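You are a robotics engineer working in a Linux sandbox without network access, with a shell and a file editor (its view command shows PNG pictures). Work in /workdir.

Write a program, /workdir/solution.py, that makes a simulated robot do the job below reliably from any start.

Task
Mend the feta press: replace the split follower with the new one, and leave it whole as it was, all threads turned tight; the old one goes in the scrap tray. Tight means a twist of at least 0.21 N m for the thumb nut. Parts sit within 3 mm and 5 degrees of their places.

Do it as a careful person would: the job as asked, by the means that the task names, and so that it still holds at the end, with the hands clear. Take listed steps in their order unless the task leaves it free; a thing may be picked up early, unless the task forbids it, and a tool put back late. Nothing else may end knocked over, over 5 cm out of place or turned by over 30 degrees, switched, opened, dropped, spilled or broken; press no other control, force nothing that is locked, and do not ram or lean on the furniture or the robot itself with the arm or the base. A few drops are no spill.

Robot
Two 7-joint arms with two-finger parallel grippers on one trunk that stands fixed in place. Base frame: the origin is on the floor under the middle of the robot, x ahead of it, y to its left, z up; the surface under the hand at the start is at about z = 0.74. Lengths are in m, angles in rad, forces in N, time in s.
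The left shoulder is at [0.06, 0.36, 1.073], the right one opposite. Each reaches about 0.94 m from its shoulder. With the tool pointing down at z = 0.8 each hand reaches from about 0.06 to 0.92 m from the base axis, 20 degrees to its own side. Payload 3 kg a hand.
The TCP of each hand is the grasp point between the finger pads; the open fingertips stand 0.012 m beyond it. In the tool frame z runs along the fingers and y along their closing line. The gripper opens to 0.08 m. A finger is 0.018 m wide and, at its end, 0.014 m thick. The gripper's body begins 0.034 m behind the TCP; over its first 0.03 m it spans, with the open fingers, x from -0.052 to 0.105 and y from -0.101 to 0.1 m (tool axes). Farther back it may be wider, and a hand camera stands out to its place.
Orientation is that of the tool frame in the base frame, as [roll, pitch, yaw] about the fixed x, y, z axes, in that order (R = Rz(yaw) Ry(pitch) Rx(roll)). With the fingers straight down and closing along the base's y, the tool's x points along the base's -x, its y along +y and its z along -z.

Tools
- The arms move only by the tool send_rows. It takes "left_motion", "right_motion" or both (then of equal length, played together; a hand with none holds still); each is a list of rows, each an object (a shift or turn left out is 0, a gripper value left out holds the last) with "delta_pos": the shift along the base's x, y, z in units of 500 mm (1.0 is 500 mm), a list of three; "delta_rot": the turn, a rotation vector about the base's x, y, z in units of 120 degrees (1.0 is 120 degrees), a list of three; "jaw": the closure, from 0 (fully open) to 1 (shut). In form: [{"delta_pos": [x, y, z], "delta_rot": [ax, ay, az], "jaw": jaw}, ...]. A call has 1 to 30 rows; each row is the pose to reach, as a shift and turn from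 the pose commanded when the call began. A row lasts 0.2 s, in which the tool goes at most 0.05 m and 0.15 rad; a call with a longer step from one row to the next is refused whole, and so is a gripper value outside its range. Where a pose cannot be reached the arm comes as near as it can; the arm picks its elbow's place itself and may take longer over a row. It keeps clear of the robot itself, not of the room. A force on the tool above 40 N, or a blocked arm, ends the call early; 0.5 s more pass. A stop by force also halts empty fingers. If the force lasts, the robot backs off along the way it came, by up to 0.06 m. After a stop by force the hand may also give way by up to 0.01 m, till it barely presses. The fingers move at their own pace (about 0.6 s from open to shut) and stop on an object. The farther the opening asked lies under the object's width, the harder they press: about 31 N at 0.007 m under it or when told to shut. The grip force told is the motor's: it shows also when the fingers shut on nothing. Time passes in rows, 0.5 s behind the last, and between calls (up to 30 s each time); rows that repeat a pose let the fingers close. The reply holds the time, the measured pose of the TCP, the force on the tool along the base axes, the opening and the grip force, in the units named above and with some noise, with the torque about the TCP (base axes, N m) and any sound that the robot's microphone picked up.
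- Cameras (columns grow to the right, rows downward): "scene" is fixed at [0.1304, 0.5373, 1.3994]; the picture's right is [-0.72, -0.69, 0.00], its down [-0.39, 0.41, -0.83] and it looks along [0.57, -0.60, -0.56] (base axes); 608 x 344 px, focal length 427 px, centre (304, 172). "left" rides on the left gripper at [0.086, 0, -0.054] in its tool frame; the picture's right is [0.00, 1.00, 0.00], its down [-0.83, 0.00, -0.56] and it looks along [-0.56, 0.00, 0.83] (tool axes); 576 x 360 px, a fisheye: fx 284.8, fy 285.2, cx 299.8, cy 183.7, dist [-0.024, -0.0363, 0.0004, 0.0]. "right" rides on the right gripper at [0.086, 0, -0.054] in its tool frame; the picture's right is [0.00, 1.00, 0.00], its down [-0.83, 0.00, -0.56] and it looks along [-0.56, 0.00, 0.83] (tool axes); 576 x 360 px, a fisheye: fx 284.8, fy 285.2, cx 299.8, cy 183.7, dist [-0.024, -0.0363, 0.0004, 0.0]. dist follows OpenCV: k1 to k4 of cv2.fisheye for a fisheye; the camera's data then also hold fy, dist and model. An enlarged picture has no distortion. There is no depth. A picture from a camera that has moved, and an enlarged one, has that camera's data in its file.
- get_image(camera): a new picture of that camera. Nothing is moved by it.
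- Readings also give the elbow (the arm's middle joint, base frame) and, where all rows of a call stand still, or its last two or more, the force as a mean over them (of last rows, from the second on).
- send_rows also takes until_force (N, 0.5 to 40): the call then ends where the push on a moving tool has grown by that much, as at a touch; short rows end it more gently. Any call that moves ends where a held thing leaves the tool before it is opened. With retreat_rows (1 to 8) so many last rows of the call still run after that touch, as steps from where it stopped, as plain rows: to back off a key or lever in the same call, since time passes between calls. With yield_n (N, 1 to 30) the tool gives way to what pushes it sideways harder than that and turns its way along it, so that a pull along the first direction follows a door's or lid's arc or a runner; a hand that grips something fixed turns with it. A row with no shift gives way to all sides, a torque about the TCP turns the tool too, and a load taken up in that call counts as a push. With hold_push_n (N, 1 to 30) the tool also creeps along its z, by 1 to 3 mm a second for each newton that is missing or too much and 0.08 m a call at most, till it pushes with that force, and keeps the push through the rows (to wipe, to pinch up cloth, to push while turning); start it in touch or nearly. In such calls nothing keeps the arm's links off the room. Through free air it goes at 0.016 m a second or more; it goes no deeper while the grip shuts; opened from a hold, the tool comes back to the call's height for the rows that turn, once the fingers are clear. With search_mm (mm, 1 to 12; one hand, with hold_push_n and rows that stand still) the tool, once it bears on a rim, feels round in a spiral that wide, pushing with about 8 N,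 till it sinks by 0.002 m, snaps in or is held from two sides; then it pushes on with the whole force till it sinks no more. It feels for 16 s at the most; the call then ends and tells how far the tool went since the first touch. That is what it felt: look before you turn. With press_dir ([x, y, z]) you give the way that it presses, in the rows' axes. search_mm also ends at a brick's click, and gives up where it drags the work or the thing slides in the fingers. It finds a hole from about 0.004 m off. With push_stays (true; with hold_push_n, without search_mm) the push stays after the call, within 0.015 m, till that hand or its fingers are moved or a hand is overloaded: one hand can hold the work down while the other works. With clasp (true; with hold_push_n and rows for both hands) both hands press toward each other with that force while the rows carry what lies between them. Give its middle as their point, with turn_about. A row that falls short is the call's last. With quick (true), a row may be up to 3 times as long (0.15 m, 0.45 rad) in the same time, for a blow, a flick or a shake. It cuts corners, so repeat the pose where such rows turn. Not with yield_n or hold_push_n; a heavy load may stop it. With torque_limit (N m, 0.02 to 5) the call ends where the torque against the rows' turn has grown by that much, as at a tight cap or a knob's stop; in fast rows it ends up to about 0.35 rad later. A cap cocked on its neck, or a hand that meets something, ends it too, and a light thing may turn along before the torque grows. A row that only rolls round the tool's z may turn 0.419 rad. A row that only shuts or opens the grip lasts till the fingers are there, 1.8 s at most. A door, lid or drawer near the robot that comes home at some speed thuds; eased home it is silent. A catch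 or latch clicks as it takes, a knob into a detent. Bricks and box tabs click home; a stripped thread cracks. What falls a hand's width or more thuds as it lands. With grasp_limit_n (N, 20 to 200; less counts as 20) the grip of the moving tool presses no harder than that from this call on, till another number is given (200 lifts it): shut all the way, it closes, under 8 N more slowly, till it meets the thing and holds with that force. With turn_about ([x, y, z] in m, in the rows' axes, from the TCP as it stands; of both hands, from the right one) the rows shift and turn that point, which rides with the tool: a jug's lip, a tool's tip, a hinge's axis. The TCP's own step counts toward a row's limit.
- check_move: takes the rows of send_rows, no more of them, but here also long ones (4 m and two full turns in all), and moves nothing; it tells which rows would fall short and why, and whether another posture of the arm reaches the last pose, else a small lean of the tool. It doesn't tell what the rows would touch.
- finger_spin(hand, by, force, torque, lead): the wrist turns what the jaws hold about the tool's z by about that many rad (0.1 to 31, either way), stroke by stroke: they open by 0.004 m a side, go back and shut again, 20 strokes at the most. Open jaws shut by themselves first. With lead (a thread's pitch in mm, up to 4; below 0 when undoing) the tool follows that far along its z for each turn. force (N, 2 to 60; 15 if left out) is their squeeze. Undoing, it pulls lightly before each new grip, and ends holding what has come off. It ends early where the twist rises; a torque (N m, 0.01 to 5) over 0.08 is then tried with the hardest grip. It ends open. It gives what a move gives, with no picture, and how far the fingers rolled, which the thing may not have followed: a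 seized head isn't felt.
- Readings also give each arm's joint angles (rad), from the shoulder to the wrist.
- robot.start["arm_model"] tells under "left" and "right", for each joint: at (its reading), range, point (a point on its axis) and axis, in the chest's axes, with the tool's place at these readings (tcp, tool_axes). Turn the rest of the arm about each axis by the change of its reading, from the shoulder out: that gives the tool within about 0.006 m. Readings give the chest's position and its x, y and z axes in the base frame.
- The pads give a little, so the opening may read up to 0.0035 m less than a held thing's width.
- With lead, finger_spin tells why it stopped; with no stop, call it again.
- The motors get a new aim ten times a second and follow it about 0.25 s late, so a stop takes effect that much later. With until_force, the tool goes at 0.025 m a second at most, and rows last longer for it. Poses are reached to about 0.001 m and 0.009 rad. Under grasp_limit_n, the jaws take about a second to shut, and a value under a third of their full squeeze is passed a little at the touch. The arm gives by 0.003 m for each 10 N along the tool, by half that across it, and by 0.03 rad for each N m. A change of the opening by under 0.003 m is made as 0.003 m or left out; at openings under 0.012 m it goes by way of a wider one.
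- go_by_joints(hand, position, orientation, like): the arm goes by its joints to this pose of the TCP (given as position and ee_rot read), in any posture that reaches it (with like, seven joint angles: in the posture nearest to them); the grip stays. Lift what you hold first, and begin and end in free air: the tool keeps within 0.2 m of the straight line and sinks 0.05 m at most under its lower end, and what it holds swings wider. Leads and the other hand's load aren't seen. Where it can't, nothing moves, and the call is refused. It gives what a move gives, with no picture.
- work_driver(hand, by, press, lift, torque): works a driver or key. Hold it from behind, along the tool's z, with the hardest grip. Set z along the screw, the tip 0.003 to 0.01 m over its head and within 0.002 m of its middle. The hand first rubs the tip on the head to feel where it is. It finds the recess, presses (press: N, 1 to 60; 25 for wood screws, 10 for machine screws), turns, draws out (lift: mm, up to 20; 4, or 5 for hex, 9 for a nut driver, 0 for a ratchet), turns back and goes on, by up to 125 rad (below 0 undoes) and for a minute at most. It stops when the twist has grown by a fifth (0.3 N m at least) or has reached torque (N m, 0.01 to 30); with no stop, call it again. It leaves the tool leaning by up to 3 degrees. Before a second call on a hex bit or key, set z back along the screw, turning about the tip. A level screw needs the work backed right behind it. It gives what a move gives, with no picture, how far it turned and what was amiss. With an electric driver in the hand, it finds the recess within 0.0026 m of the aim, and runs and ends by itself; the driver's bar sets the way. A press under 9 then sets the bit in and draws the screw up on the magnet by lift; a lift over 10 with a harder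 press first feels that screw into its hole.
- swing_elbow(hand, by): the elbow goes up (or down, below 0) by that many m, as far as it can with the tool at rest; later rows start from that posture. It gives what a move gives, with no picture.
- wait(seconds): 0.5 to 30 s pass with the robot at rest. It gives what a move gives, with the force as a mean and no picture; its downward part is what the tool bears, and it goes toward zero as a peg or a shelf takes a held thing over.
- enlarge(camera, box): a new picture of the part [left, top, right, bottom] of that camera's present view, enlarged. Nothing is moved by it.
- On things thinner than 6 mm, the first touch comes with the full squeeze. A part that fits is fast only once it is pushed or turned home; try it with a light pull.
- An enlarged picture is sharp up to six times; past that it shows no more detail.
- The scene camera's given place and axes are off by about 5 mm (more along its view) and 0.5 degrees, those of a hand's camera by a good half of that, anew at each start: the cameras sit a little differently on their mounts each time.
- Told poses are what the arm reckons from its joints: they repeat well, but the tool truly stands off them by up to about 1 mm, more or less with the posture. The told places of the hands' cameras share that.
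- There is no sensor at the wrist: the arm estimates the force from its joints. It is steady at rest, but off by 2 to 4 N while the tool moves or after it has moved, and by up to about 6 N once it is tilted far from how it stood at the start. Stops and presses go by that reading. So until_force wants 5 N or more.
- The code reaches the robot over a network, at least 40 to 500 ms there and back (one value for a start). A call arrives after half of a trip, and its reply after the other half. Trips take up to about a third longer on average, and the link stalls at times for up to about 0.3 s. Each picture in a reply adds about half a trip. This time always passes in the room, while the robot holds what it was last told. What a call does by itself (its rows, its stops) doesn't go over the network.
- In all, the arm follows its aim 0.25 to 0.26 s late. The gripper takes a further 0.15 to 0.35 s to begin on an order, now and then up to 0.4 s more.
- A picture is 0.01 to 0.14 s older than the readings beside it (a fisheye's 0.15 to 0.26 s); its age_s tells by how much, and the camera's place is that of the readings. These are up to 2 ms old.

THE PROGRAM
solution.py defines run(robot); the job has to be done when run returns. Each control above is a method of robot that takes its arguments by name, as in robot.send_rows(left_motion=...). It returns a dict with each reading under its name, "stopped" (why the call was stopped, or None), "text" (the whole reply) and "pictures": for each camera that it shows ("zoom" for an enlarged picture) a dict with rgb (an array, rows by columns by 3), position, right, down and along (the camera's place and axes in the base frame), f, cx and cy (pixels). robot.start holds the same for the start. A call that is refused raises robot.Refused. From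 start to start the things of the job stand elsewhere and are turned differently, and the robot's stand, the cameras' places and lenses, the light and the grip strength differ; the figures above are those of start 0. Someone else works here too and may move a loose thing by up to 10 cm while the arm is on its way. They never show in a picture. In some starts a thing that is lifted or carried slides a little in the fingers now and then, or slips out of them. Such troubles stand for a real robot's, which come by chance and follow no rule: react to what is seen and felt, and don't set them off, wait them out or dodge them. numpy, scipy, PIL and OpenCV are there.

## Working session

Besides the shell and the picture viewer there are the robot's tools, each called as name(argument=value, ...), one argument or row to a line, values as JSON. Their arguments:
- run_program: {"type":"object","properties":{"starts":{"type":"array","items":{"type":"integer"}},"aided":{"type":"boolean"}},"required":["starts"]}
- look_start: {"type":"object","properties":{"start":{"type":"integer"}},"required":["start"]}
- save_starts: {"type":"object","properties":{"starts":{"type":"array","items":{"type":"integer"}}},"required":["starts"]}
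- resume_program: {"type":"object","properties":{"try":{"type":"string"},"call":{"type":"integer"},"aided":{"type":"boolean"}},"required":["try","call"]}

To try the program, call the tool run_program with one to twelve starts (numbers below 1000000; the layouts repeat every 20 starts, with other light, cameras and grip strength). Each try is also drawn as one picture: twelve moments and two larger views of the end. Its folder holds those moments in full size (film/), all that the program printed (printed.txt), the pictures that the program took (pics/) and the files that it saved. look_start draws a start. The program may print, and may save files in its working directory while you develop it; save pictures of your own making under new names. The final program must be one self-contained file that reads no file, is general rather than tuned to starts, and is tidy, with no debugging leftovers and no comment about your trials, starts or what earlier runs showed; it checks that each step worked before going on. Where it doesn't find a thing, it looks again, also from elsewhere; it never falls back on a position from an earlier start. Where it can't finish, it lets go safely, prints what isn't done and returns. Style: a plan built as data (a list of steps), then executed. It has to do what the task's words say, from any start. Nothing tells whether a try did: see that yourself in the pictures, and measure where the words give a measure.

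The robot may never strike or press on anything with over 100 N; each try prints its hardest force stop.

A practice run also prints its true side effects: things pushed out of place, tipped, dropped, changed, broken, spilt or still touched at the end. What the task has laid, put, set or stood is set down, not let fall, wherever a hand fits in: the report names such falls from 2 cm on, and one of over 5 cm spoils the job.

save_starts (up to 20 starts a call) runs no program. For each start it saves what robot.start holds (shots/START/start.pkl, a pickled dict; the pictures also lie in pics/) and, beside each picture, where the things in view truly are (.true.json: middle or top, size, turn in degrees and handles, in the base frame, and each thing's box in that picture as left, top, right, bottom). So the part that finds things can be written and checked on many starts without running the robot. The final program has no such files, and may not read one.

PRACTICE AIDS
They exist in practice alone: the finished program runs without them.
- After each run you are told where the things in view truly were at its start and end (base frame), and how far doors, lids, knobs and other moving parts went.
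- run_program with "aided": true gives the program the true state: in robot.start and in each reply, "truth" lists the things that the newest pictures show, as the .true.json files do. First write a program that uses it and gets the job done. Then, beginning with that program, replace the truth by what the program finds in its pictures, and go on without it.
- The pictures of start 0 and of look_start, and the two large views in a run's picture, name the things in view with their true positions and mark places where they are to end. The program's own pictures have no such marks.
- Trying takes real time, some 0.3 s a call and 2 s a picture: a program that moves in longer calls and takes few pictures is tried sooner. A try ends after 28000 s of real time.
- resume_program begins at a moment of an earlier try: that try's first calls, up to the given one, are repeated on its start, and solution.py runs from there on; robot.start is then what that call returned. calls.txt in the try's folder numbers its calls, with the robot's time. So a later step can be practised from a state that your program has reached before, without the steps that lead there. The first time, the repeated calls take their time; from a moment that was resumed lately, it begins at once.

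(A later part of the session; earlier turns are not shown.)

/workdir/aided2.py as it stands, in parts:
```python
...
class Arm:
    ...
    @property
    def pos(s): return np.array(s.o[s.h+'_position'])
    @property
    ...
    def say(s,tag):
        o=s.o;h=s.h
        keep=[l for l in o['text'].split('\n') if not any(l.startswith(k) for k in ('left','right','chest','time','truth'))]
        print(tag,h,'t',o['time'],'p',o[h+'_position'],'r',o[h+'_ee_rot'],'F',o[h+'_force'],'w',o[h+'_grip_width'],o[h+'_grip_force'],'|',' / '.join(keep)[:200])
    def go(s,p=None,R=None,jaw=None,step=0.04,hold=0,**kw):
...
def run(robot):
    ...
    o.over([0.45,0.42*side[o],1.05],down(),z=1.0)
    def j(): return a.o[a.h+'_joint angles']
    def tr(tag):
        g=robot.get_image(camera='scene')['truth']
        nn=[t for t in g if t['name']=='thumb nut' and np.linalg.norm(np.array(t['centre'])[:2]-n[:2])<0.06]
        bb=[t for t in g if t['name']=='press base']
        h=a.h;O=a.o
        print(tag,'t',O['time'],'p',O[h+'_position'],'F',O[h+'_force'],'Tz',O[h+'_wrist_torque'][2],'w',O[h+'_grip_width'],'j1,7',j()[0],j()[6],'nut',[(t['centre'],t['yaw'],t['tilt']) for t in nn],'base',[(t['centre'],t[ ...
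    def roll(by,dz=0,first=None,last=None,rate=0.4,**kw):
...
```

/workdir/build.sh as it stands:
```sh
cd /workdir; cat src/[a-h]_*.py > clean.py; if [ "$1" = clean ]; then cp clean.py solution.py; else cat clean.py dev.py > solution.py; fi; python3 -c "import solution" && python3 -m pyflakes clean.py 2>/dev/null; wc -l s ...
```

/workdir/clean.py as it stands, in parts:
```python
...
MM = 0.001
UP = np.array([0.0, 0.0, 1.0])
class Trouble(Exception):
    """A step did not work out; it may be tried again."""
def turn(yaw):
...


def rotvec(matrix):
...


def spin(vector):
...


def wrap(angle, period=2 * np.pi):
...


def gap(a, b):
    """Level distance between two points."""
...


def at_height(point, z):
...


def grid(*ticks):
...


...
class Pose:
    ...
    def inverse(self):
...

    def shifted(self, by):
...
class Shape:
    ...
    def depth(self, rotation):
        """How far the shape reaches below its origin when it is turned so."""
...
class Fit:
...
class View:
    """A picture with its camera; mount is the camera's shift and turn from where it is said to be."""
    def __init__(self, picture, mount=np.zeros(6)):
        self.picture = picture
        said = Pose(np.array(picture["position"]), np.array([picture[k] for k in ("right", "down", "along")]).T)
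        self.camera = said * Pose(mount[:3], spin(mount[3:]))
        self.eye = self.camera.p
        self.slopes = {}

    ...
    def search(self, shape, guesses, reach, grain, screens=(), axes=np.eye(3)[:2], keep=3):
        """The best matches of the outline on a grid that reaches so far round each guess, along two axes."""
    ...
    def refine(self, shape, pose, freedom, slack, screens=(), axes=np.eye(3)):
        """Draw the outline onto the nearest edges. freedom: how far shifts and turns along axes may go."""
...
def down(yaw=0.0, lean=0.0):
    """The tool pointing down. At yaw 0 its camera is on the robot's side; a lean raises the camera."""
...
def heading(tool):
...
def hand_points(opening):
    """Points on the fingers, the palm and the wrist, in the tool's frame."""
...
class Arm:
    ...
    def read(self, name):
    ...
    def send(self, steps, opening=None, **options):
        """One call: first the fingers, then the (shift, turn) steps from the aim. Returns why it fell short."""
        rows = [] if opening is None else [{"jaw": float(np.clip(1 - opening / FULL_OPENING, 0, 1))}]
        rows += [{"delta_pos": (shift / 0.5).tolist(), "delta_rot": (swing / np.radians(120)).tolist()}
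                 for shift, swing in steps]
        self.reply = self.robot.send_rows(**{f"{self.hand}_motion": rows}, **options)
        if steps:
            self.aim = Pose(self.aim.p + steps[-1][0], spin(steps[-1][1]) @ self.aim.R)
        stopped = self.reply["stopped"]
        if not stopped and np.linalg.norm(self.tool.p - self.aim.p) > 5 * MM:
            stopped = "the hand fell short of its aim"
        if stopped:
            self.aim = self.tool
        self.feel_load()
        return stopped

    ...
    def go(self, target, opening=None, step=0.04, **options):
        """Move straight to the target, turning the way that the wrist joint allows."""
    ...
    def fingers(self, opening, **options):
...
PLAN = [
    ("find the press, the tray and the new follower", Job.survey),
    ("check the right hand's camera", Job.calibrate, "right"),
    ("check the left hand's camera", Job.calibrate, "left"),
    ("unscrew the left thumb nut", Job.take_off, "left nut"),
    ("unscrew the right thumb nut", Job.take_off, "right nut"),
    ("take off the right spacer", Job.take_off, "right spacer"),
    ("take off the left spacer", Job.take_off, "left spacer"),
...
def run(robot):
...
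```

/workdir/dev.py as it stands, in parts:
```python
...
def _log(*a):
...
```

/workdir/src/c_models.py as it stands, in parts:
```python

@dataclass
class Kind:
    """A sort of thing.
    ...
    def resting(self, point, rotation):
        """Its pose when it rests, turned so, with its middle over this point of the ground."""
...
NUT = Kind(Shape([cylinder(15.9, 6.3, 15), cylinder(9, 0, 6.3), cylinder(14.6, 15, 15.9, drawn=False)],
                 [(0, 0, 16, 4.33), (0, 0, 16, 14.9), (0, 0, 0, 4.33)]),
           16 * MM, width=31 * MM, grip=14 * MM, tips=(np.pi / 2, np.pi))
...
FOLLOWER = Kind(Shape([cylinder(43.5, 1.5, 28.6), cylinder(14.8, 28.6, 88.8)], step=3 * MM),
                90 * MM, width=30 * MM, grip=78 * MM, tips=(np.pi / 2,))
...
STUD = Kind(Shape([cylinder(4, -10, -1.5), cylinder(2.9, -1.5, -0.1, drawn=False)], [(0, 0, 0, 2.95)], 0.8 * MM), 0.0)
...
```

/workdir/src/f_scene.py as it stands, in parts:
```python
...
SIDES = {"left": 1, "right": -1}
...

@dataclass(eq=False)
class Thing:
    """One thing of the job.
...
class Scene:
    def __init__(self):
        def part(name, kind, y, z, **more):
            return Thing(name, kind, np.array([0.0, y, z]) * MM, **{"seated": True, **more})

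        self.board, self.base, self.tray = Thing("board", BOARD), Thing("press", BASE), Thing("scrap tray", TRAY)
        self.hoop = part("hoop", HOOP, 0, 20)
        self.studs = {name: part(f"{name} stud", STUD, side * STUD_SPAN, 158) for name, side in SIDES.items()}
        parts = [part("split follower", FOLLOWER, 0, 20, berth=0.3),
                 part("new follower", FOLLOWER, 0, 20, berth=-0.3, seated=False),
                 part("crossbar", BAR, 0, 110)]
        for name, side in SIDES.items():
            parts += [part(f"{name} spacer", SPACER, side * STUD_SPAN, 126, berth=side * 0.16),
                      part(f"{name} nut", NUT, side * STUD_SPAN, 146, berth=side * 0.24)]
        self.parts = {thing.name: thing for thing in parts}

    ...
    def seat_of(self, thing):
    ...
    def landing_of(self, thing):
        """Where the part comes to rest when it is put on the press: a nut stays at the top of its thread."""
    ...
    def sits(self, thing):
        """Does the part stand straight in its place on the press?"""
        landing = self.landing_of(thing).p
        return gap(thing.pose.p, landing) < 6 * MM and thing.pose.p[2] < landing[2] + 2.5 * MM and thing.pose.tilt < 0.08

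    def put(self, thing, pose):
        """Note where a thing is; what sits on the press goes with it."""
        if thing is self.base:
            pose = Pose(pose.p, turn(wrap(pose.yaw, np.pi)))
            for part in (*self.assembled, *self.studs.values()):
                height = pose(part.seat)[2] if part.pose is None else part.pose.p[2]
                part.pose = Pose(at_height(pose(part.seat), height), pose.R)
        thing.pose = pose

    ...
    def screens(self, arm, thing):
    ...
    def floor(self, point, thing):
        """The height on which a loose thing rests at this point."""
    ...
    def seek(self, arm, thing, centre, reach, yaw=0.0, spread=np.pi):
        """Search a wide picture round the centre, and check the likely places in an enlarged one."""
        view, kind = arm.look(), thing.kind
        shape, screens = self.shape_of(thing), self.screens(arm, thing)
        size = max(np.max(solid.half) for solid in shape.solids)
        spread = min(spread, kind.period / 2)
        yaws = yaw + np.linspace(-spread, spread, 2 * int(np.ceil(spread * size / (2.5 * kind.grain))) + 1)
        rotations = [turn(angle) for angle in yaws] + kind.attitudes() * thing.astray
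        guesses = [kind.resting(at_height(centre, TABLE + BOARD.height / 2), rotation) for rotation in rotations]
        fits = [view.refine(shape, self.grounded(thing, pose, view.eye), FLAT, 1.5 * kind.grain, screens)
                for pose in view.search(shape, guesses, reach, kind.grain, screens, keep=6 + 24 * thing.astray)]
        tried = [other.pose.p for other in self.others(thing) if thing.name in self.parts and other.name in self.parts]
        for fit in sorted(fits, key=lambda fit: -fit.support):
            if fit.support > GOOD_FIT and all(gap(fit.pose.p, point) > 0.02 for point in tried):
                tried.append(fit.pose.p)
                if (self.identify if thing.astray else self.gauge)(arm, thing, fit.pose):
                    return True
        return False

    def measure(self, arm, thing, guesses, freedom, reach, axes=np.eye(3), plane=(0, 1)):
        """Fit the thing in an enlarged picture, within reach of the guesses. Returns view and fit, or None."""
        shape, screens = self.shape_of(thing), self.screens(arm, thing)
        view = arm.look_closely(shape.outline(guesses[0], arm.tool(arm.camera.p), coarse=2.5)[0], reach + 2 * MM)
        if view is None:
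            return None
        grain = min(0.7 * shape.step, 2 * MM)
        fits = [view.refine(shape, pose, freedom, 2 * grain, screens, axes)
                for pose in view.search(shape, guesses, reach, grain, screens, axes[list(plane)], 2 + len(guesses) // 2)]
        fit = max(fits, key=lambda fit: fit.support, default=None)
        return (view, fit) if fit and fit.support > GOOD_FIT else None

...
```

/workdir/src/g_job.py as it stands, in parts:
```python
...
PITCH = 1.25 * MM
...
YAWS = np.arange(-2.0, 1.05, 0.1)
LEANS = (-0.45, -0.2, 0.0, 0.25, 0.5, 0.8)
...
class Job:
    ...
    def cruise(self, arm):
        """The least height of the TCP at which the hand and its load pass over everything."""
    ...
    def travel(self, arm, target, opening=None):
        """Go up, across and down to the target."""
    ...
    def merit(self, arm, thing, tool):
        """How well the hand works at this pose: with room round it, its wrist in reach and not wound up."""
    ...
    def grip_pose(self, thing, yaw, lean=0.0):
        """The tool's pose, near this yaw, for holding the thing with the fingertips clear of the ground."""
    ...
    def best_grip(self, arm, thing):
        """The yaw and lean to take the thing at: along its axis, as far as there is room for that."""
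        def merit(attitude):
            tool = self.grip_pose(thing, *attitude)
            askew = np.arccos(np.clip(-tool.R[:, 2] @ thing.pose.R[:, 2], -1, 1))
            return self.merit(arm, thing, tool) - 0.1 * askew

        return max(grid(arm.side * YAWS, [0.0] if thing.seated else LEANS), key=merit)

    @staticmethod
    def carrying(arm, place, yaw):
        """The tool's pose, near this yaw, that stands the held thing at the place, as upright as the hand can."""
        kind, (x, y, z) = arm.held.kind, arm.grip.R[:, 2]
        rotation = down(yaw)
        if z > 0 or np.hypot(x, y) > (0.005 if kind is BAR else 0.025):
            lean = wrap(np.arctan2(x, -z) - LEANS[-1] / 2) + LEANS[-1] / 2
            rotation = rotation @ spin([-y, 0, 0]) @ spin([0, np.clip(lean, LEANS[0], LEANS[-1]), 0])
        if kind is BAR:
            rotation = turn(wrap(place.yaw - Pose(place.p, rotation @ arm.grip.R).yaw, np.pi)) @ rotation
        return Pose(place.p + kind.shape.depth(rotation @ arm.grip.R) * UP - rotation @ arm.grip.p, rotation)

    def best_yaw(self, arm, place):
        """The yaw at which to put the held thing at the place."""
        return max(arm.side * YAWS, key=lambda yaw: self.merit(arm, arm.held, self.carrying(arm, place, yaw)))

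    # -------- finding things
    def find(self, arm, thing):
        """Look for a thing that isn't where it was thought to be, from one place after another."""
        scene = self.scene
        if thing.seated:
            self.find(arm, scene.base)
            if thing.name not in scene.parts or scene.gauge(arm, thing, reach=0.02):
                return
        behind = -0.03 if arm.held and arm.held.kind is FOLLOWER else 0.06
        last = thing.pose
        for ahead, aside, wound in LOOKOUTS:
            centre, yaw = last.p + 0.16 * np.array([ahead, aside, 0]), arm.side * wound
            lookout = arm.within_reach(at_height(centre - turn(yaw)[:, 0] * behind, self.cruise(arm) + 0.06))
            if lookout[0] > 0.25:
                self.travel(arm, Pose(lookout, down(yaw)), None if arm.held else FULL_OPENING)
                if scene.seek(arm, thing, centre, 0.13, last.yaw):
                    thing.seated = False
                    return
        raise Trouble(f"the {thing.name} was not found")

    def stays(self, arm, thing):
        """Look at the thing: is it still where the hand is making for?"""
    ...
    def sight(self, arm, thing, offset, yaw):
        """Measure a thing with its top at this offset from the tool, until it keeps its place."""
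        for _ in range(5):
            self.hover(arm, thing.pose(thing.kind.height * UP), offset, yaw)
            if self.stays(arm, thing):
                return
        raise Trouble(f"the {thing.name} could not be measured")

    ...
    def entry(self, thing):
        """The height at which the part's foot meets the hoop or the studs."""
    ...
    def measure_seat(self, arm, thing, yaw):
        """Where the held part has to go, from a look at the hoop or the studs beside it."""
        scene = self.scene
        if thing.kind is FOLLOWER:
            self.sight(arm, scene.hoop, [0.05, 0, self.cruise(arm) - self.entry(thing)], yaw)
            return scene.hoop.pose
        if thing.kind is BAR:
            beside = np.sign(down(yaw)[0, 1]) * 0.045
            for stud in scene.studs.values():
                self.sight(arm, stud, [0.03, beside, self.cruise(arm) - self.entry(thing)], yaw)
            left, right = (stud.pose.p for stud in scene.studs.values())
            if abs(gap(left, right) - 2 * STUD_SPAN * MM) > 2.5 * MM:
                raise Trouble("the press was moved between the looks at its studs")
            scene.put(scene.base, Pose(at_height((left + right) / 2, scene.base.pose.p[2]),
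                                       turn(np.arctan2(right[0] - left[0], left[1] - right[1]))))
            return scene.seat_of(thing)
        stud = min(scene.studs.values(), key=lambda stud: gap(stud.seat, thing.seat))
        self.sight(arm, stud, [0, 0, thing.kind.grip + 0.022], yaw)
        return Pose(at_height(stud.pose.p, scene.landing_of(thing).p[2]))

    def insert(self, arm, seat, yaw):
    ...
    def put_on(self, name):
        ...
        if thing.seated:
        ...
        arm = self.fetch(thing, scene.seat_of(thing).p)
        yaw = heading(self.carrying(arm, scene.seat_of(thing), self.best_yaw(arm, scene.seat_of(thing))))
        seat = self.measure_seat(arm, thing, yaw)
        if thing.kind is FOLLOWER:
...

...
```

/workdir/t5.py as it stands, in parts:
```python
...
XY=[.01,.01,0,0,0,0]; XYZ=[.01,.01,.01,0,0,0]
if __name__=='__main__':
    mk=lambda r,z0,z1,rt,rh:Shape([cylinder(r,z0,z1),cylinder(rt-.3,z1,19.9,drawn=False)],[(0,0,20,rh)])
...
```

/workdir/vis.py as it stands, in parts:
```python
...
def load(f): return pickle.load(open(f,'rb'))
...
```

```bash
cd /workdir; cat > sub.py <<'E'
def sub(f,a,b):
    f='/workdir/src/'+f; s=open(f).read(); assert s.count(a)==1,(f,s.count(a),a); open(f,'w').write(s.replace(a,b))
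E
python3 - <<'E'
from sub import sub
sub('g_job.py','''            lean = wrap(np.arctan2(x, -z) - LEANS[-1] / 2) + LEANS[-1] / 2
            rotation = rotation @ spin([-y, 0, 0]) @ spin([0, np.clip(lean, LEANS[0], LEANS[-1]), 0])
''','''            lean = np.clip(np.arctan2(x, -z), LEANS[0], LEANS[-1])
            rotation = rotation @ spin([-y, 0, 0]) @ spin([0, lean, 0])
''')
sub('g_job.py','''            if self.stays(arm, thing):
                return
        raise Trouble(f"the {thing.name} could not be measured")''','''            if self.stays(arm, thing):
                return thing.pose.p
        raise Trouble(f"the {thing.name} could not be measured")''')
sub('g_job.py','''            self.sight(arm, scene.hoop, [0.05, 0, self.cruise(arm) - self.entry(thing)], yaw)
            return scene.hoop.pose
''','''            return Pose(self.sight(arm, scene.hoop, [0.05, 0, above], yaw))
''')
sub('g_job.py','''        scene = self.scene
        if thing.kind is FOLLOWER:
            return''','''        scene, above = self.scene, self.cruise(arm) - self.entry(thing)
        if thing.kind is FOLLOWER:
            return''')
sub('g_job.py','''            for stud in scene.studs.values():
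                self.sight(arm, stud, [0.03, beside, self.cruise(arm) - self.entry(thing)], yaw)
            left, right = (stud.pose.p for stud in scene.studs.values())
''','''            left, right = [self.sight(arm, stud, [0.03, beside, above], yaw) for stud in scene.studs.values()]
''')
sub('g_job.py','''        self.sight(arm, stud, [0, 0, thing.kind.grip + 0.022], yaw)
        return Pose(at_height(stud.pose.p, scene.landing_of(thing).p[2]))
''','''        tip = self.sight(arm, stud, [0, 0, thing.kind.grip + 0.022], yaw)
        return Pose(at_height(tip, scene.landing_of(thing).p[2]))
''')
sub('g_job.py','''        raise Trouble(f"the {thing.name} was not found")''','''        thing.astray = True
        raise Trouble(f"the {thing.name} was not found")''')
sub('g_job.py','''        rotations = [turn(angle) for angle in yaws]''','') if 0 else None
sub('f_scene.py','''        """Note where a thing is; what sits on the press goes with it."""
''','''        """Note where a thing is; the press and what sits on it go together."""
        if thing.seated and thing.kind in (STUD, NUT) and gap(pose.p, self.seat_of(thing).p) > 3 * MM:
            self.put(self.base, self.base.pose.shifted(at_height(pose.p - self.seat_of(thing).p, 0)))
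''')
sub('c_models.py','''@dataclass
class Kind:''','''@dataclass(eq=False)
class Kind:''')
sub('f_scene.py','''        landing = self.landing_of(thing).p
        return gap(thing.pose.p, landing) < 6 * MM and thing.pose.p[2] < landing[2] + 2.5 * MM and thing.pose.tilt < 0.08
''','''        miss = thing.pose.p - self.landing_of(thing).p
        return np.hypot(*miss[:2]) < 6 * MM and miss[2] < 2.5 * MM and thing.pose.tilt < 0.08
''')
sub('f_scene.py','''        fits = [view.refine(shape, pose, freedom, 2 * grain, screens, axes)
                for pose in view.search(shape, guesses, reach, grain, screens, axes[list(plane)], 2 + len(guesses) // 2)]
''','''        likely = view.search(shape, guesses, reach, grain, screens, axes[list(plane)], keep=2 + len(guesses) // 2)
        fits = [view.refine(shape, pose, freedom, 2 * grain, screens, axes) for pose in likely]
''')
E
cat > fake.py <<'E'
"kinematic stand-in to catch logic errors"
import sys,pickle,numpy as np,time
import clean as S
from clean import *
st=pickle.load(open('shots/0/start.pkl','rb'))
_sd=Job.set_down
def trial(bx,by,px,py,yaw,slip=None):
    base=Pose(np.array([px,py,.749]),turn(yaw))
    W={'board':Pose(np.array([bx,by,.74])),'press':base,'scrap tray':Pose(np.array([bx+.04,by+.26,.749]))}
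    sc=Scene(); sc.board.pose=W['board']; sc.base.pose=base; sc.tray.pose=W['scrap tray']
    for t in [sc.hoop,*sc.studs.values(),*sc.parts.values()]: W[t.name]=base*Pose(t.seat)
    W['new follower']=Pose(np.array([bx,by-.2,.749]))
    slip=list(slip or [])
    class R:
        Refused=type('R',(Exception,),{}); start=st; t=0; calls=0; pics=0
        tool={h:Pose(np.array(st[h+'_position']),Rotation.from_euler('xyz',st[h+'_ee_rot']).as_matrix()) for h in SIDES}
        j7={'left':.27,'right':.3}; w={'left':.08,'right':.08}; held={'left':None,'right':None}; tz=0; fz=0
        def rep(s,stop=None):
            o={'stopped':stop,'time':s.t}
            for h in SIDES: o.update({h+'_position':s.tool[h].p.copy(),h+'_ee_rot':Rotation.from_matrix(s.tool[h].R).as_euler('xyz'),h+'_grip_width':s.w[h],h+'_joint angles':[0]*6+[s.j7[h]],h+'_wrist_torque':[0,0,s.tz],h+'_force':[0,0,s.fz]})
            return o
        def wait(s,seconds): s.t+=seconds; return s.rep()
        def send_rows(s,until_force=None,torque_limit=None,grasp_limit_n=None,**kw):
            (k,rows),=kw.items(); h=k[:-7]; T0=s.tool[h]; assert 1<=len(rows)<=30,len(rows); s.t+=.8; s.calls+=1
            for r in rows:
                s.t+=.2
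                if 'jaw' in r:
                    n=s.held[h]
                    if n and W[n].tilt>.1:
                        t=sc.parts[n]; a=W[n].R[:,2]; tip=0 if W[n].tilt<.74 else np.pi/2 if W[n].tilt<1.97 else np.pi
                        print('  let go at tilt %.0f -> %.0f'%(np.degrees(W[n].tilt),np.degrees(tip)))
                        W[n]=t.kind.resting(at_height(W[n].p,sc.floor(W[n].p,t)),turn(np.arctan2(a[1],a[0]))@spin([0,tip,0]))
                    s.t+=.5; s.w[h]=.08*(1-r['jaw']); s.held[h]=None; s.tz=0
                    if r['jaw']==1:
                        for n,t in sc.parts.items():
                            if np.linalg.norm(W[n](t.kind.grip*UP)-s.tool[h].p)<(.004 if W[n].tilt<.1 and s.tool[h].tilt>3 else .016): s.held[h]=n; s.w[h]=t.kind.width; s.g=s.tool[h].inverse()*W[n]
                T=Pose(T0.p+np.array(r.get('delta_pos',[0,0,0]))*.5,spin(np.array(r.get('delta_rot',[0,0,0]))*np.radians(120))@T0.R)
                d=rotvec(T.R@s.tool[h].R.T); dp=T.p-s.tool[h].p
                assert np.linalg.norm(dp)<=.05 and np.linalg.norm(d)<=(.419 if np.hypot(*dp[:2])<1e-4 else .15),(dp,d)
                assert gap(T.p,[.06,.36*SIDES[h]])<.79,(h,T.p)
                assert T(hand_points(s.w[h]))[:,2].min()>.7365,('table',T(hand_points(s.w[h]))[:,2].min())
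                n=s.held[h]
                if n:
                    P=T*s.g; t=sc.parts[n]; seat=(base*Pose(t.seat)).p; s.fz=0
                    if t.kind is NUT and gap(P.p,seat)<.003 and abs(d[2])>.02 and P.p[2]<seat[2]+.012:
                        z=W[n].p[2]+d[2]*PITCH/2/np.pi; W[n]=Pose(at_height(seat,np.clip(z,seat[2],seat[2]+.007))); s.g=T.inverse()*W[n]
                        if z<seat[2]:
                            s.tz=.5; s.w[h]+=.0005
                            if torque_limit: return s.rep('torque')
                    elif t.kind is NUT and gap(P.p,seat)<.003 and W[n].p[2]<seat[2]+.00699: s.fz=-10*(P.p[2]>W[n].p[2]+.002)
                    else:
                        fl=seat[2]+.007*(t.kind is NUT) if gap(P.p,seat)<.003 else sc.floor(P.p,t) if P.p[2]<.8 else 0
                        low=P.p[2]-t.kind.shape.depth(P.R)
                        if low<fl-.0015 and dp[2]<0: s.tool[h]=T.shifted((fl-low)*UP); W[n]=s.tool[h]*s.g; return s.rep('force')
                        W[n]=P
                        if slip and slip[0][0]==n and P.p[2]>.93 and np.hypot(*dp[:2])>.01:
                            _,off,a,tip=slip.pop(0); p=base([*off,0]); W[n]=t.kind.resting(at_height(p,sc.floor(p,t)),turn(a)@spin([0,tip,0])); s.held[h]=None; s.w[h]=0; s.tool[h]=T; return s.rep('left')
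                s.j7[h]+=d[2]*SIDES[h]; assert -3.6<s.j7[h]<2.05,s.j7
                s.tool[h]=T
            return s.rep()
    rob=R()
    def measure(s,arm,thing,guesses,*a,**k):
        rob.t+=.5; rob.pics+=1; s.screens(arm,thing)
        cam=arm.tool*arm.camera
        return (View({**arm.lens,'position':cam.p,**dict(zip(('right','down','along'),cam.R.T))},arm.mount),Fit(W[thing.name],.9)) if min(np.linalg.norm(W[thing.name].p-g.p) for g in guesses)<.02 else None
    def seek(s,arm,thing,*a,**k): s.put(thing,W[thing.name]); return True
    Scene.measure=measure; Scene.seek=seek
    def sd2(s,arm,place):
        print(arm.hand[0],arm.held.name[:9],np.round(place.p[:2],2).tolist(),'y%.1f l%.1f>y%.1f'%(arm.yaw,np.pi-arm.aim.tilt,s.best_yaw(arm,place)),end='; '); _sd(s,arm,place)
    Job.set_down=sd2; t0=time.time()
    run(rob); print('t',round(rob.t),'calls',rob.calls,'pics',rob.pics,'cpu %.0f'%(time.time()-t0),[float(np.round(np.linalg.norm(W[n].p-(base*Pose(t.seat)).p)*1000,1)) for n,t in sc.parts.items()])
if __name__=='__main__':
    trial(.648,-.005,.638,-.045,-.17); trial(.571,.09,.6,.16,.2,[('left nut',(-.1,.15),1,np.pi),('right spacer',(-.15,-.1),.3,np.pi/2)])
    trial(.584,-.148,.575,-.124,.3,[('left nut',(-.05,.075),1,0),('right nut',(-.085,0),0,0),('crossbar',(-.2,0),1,0),('new follower',(-.15,-.2),2,np.pi/2)])
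    trial(.677,-.02,.69,.03,-.4,[('left nut',(0.0,.13),1,np.pi),('right nut',(.09,-.06),2,np.pi/2)]); trial(.59,.069,.55,.136,-.4)
E
sh build.sh; python3 fake.py
```

```text
1388 solution.py
l left nut [0.46, 0.2] y-3.0 l0.0>y0.0; r right nut [0.46, -0.28] y-0.9 l0.0>y-0.0; r right spa [0.47, -0.2] y-0.0 l0.0>y-0.0; l left spac [0.47, 0.12] y0.0 l0.0>y0.0; r crossbar [0.46, -0.04] y1.4 l0.0>y2.0; l split fol [0.69, 0.26] y0.0 l0.0>y0.0; The press has its new follower and is tight again; the split one is in the scrap tray.
t 941 calls 418 pics 136 cpu 5 [304.6, 0.0, 0.0, 0.0, 0.0, 0.0, 0.0]
l left nut [0.39, 0.4] y-3.0 l0.0>y0.0; Trouble: the left nut has slipped from the left hand
l left nut [0.39, 0.4] y0.0 l0.5>y-2.0;   let go at tilt 108 -> 90
Trouble: the left nut is not yet seen to stand upright
l left nut [0.39, 0.4] y-2.0 l0.4>y-1.4;   let go at tilt 18 -> 0
Trouble: the left nut is not yet seen to stand upright
l left nut [0.39, 0.4] y0.0 l0.0>y0.0; l right nut [0.39, -0.08] y-2.9 l0.0>y0.0; l right spa [0.39, 0.0] y0.0 l0.0>y0.0; Trouble: the right spacer has slipped from the left hand
l right spa [0.39, 0.0] y0.3 l0.5>y0.0;   let go at tilt 36 -> 0
Trouble: the right spacer is not yet seen to stand upright
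l right spa [0.39, 0.0] y0.0 l0.0>y0.0; l left spac [0.39, 0.32] y0.0 l0.0>y0.0; l crossbar [0.39, 0.16] y-1.4 l0.0>y-2.0; l split fol [0.61, 0.35] y0.0 l0.0>y0.3; The press has its new follower and is tight again; the split one is in the scrap tray.
t 1068 calls 478 pics 161 cpu 7 [191.0, 0.0, 0.0, 0.0, 0.0, 0.0, 0.0]
r left nut [0.4, 0.12] y-0.9 l0.0>y-0.0; Trouble: the left nut has slipped from the right hand
r left nut [0.4, 0.12] y0.2 l0.4>y-0.0; r right nut [0.4, -0.36] y-0.7 l0.0>y-0.0; Trouble: the right nut has slipped from the right hand
r right nut [0.4, -0.36] y0.3 l0.5>y-0.0; r right spa [0.4, -0.28] y-0.0 l0.0>y-0.0; r left spac [0.4, 0.04] y-0.0 l0.0>y-0.0; r crossbar [0.4, -0.12] y1.9 l0.0>y1.9; Trouble: the crossbar has slipped from the right hand
r crossbar [0.4, -0.12] y-0.6 l0.0>y2.0; l split fol [0.62, 0.11] y0.0 l0.0>y0.0; Trouble: the new follower has slipped from the right hand
r new follo [0.35, -0.44] y2.0 l0.8>y-0.0;   let go at tilt 18 -> 0
Trouble: the new follower is not yet seen to stand upright
r new follo [0.35, -0.44] y-0.0 l0.0>y-0.0; The press has its new follower and is tight again; the split one is in the scrap tray.
t 1084 calls 486 pics 165 cpu 7 [241.6, 0.0, 0.0, 0.0, 0.0, 0.0, 0.0]
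l left nut [0.49, 0.27] y-3.0 l0.0>y0.0; Trouble: the left nut has slipped from the left hand
l left nut [0.49, 0.27] y-2.0 l0.5>y-2.0;   let go at tilt 108 -> 90
Trouble: the left nut is not yet seen to stand upright
l left nut [0.49, 0.27] y-2.0 l0.4>y-1.4;   let go at tilt 18 -> 0
Trouble: the left nut is not yet seen to stand upright
l left nut [0.49, 0.27] y0.0 l0.0>y0.0; r right nut [0.49, -0.21] y-0.9 l0.0>y-0.0; Trouble: the right nut has slipped from the right hand
r right nut [0.49, -0.21] y2.0 l0.0>y-0.0;   let go at tilt 64 -> 90
Trouble: the right nut is not yet seen to stand upright
r right nut [0.49, -0.21] y0.0 l0.5>y-0.0;   let go at tilt 36 -> 0
Trouble: the right nut is not yet seen to stand upright
r right nut [0.49, -0.21] y-0.0 l0.0>y-0.0; r right spa [0.5, -0.13] y-0.0 l0.0>y-0.0; l left spac [0.5, 0.19] y0.0 l0.0>y0.0; l crossbar [0.49, 0.03] y-2.0 l0.0>y-2.0; l split fol [0.72, 0.24] y0.0 l0.0>y0.0; The press has its new follower and is tight again; the split one is in the scrap tray.
t 1130 calls 500 pics 166 cpu 7 [212.3, 0.0, 0.0, 0.0, 0.0, 0.0, 0.0]
l left nut [0.4, 0.38] y-3.0 l0.0>y0.0; l right nut [0.4, -0.1] y-3.0 l0.0>y0.0; l right spa [0.41, -0.02] y0.0 l0.0>y0.0; l left spac [0.41, 0.3] y0.0 l0.0>y0.0; l crossbar [0.38, 0.14] y-2.0 l0.0>y-1.9; l split fol [0.63, 0.33] y0.0 l0.0>y0.0; The press has its new follower and is tight again; the split one is in the scrap tray.
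t 920 calls 411 pics 136 cpu 5 [209.5, 0.0, 0.0, 0.0, 0.0, 0.0, 0.0]
```

```bash
cd /workdir; python3 - <<'E'
from sub import sub
sub('g_job.py','''        def merit(attitude):
            tool = self.grip_pose(thing, *attitude)
            askew = np.arccos(np.clip(-tool.R[:, 2] @ thing.pose.R[:, 2], -1, 1))
            return self.merit(arm, thing, tool) - 0.1 * askew

        return max(grid(arm.side * YAWS, [0.0] if thing.seated else LEANS), key=merit)
''','''        def merit(attitude):
            tool = self.grip_pose(thing, *attitude)
            askew = np.arccos(np.clip(-tool.R[:, 2] @ thing.pose.R[:, 2], -1, 1))
            return self.merit(arm, thing, tool) - 0.1 * askew

        yaw, lean = max(grid(arm.side * YAWS, [0.0] if thing.seated else LEANS), key=merit)
        return heading(self.grip_pose(thing, yaw)), lean
''')
sub('g_job.py','''        return max(arm.side * YAWS, key=lambda yaw: self.merit(arm, arm.held, self.carrying(arm, place, yaw)))
''','''        tools = [self.carrying(arm, place, yaw) for yaw in arm.side * YAWS]
        return heading(max(tools, key=lambda tool: self.merit(arm, arm.held, tool)))
''')
sub('g_job.py','''        yaw = heading(self.carrying(arm, scene.seat_of(thing), self.best_yaw(arm, scene.seat_of(thing))))
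''','''        yaw = self.best_yaw(arm, scene.seat_of(thing))
''')
E
cat > chaos.py <<'E'


# ================= staged drops, to practise the recovery
_LAY={0:(.636,-.04),1:(.55,.136),2:(.689,.029),3:(.651,.048),4:(.623,.015),5:(.58,-.038),6:(.607,.071),7:(.604,-.05),8:(.604,-.053),9:(.62,-.021),10:(.604,-.075),11:(.603,-.047),12:(.604,.161),13:(.575,.132),14:(.61,.01),15:(.579,-.124),16:(.605,-.05),17:(.612,.076),18:(.63,.034),19:(.665,-.078)}
# name: (x, y in the press's frame, height, yaw, lean)
_DROPS={
 0:{'left nut':(-.2,.1,.86,0,1.9),'right nut':(-.1,-.12,.957,0,1.2),'right spacer':(-.2,-.1,.86,.5,1.5),'left spacer':(0.004,.08,.945,0,0)},
 1:{'left nut':(-.004,.079,.945,0,0),'right nut':(-.22,-.1,.87,0,2.2),'right spacer':(0.005,-.075,.945,0,0),'left spacer':(-.1,.05,.957,0,1.0)},
 3:{'left nut':(-.04,.06,.957,0,0),'right nut':(0.0,-.082,.945,0,0),'right spacer':(-.04,-.07,.957,0,0),'left spacer':(-.25,.1,.957,0,1.4)},
 17:{'left nut':(0.006,.075,.945,0,0),'right nut':(-.2,-.1,.86,0,1.5),'right spacer':(-.1,-.12,.957,0,.6),'crossbar':(-.09,0,.957,None,0)},
}
_TODO=[{}]
_ch=Job.check_hold
def _chk(s,arm):
    _ch(s,arm); d=_TODO[0].pop(arm.held.name,None)
    if d:
        x,y,z,yaw,lean=d; p=at_height(s.scene.base.pose([x,y,0]),z); thing=arm.held
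        _log('DROP',thing.name,d); yaw=arm.yaw if yaw is None else yaw
        if lean>.9:
            yaw=arm.side*np.pi/2+yaw*0 if 0 else -arm.side*2.6
            s.travel(arm,Pose(at_height(p,1.0),down(yaw))); arm.go(Pose(at_height(p,1.0),down(yaw,lean))); arm.go(Pose(at_height(p,max(z,.9)),down(yaw,lean)))
        else: s.travel(arm,Pose(p,down(yaw,lean)))
        arm.held=None; arm.fingers(0.06); 
        if lean>.9: arm.go(arm.aim.shifted(0.1*UP)); arm.go(Pose(arm.aim.p,down(yaw))); arm.go(Pose(arm.aim.p,down(0)))
        arm.held=thing; arm.fingers(0)
Job.check_hold=_chk
_run=run
def run(robot):
    T=[t for t in robot.start.get('truth',[]) if t['name']=='press base']
    key=min(_LAY,key=lambda k:gap(_LAY[k],T[0]['centre'])) if T else None
    if key in _DROPS:
        _TODO[0]=_DROPS[key]; del PLAN[8:-1]
    _run(robot)
E
sh build.sh; python3 fake.py | grep -c "tight again"; cat clean.py dev.py chaos.py > solution.py; python3 -c "import solution"
```

```text
1390 solution.py
5
```

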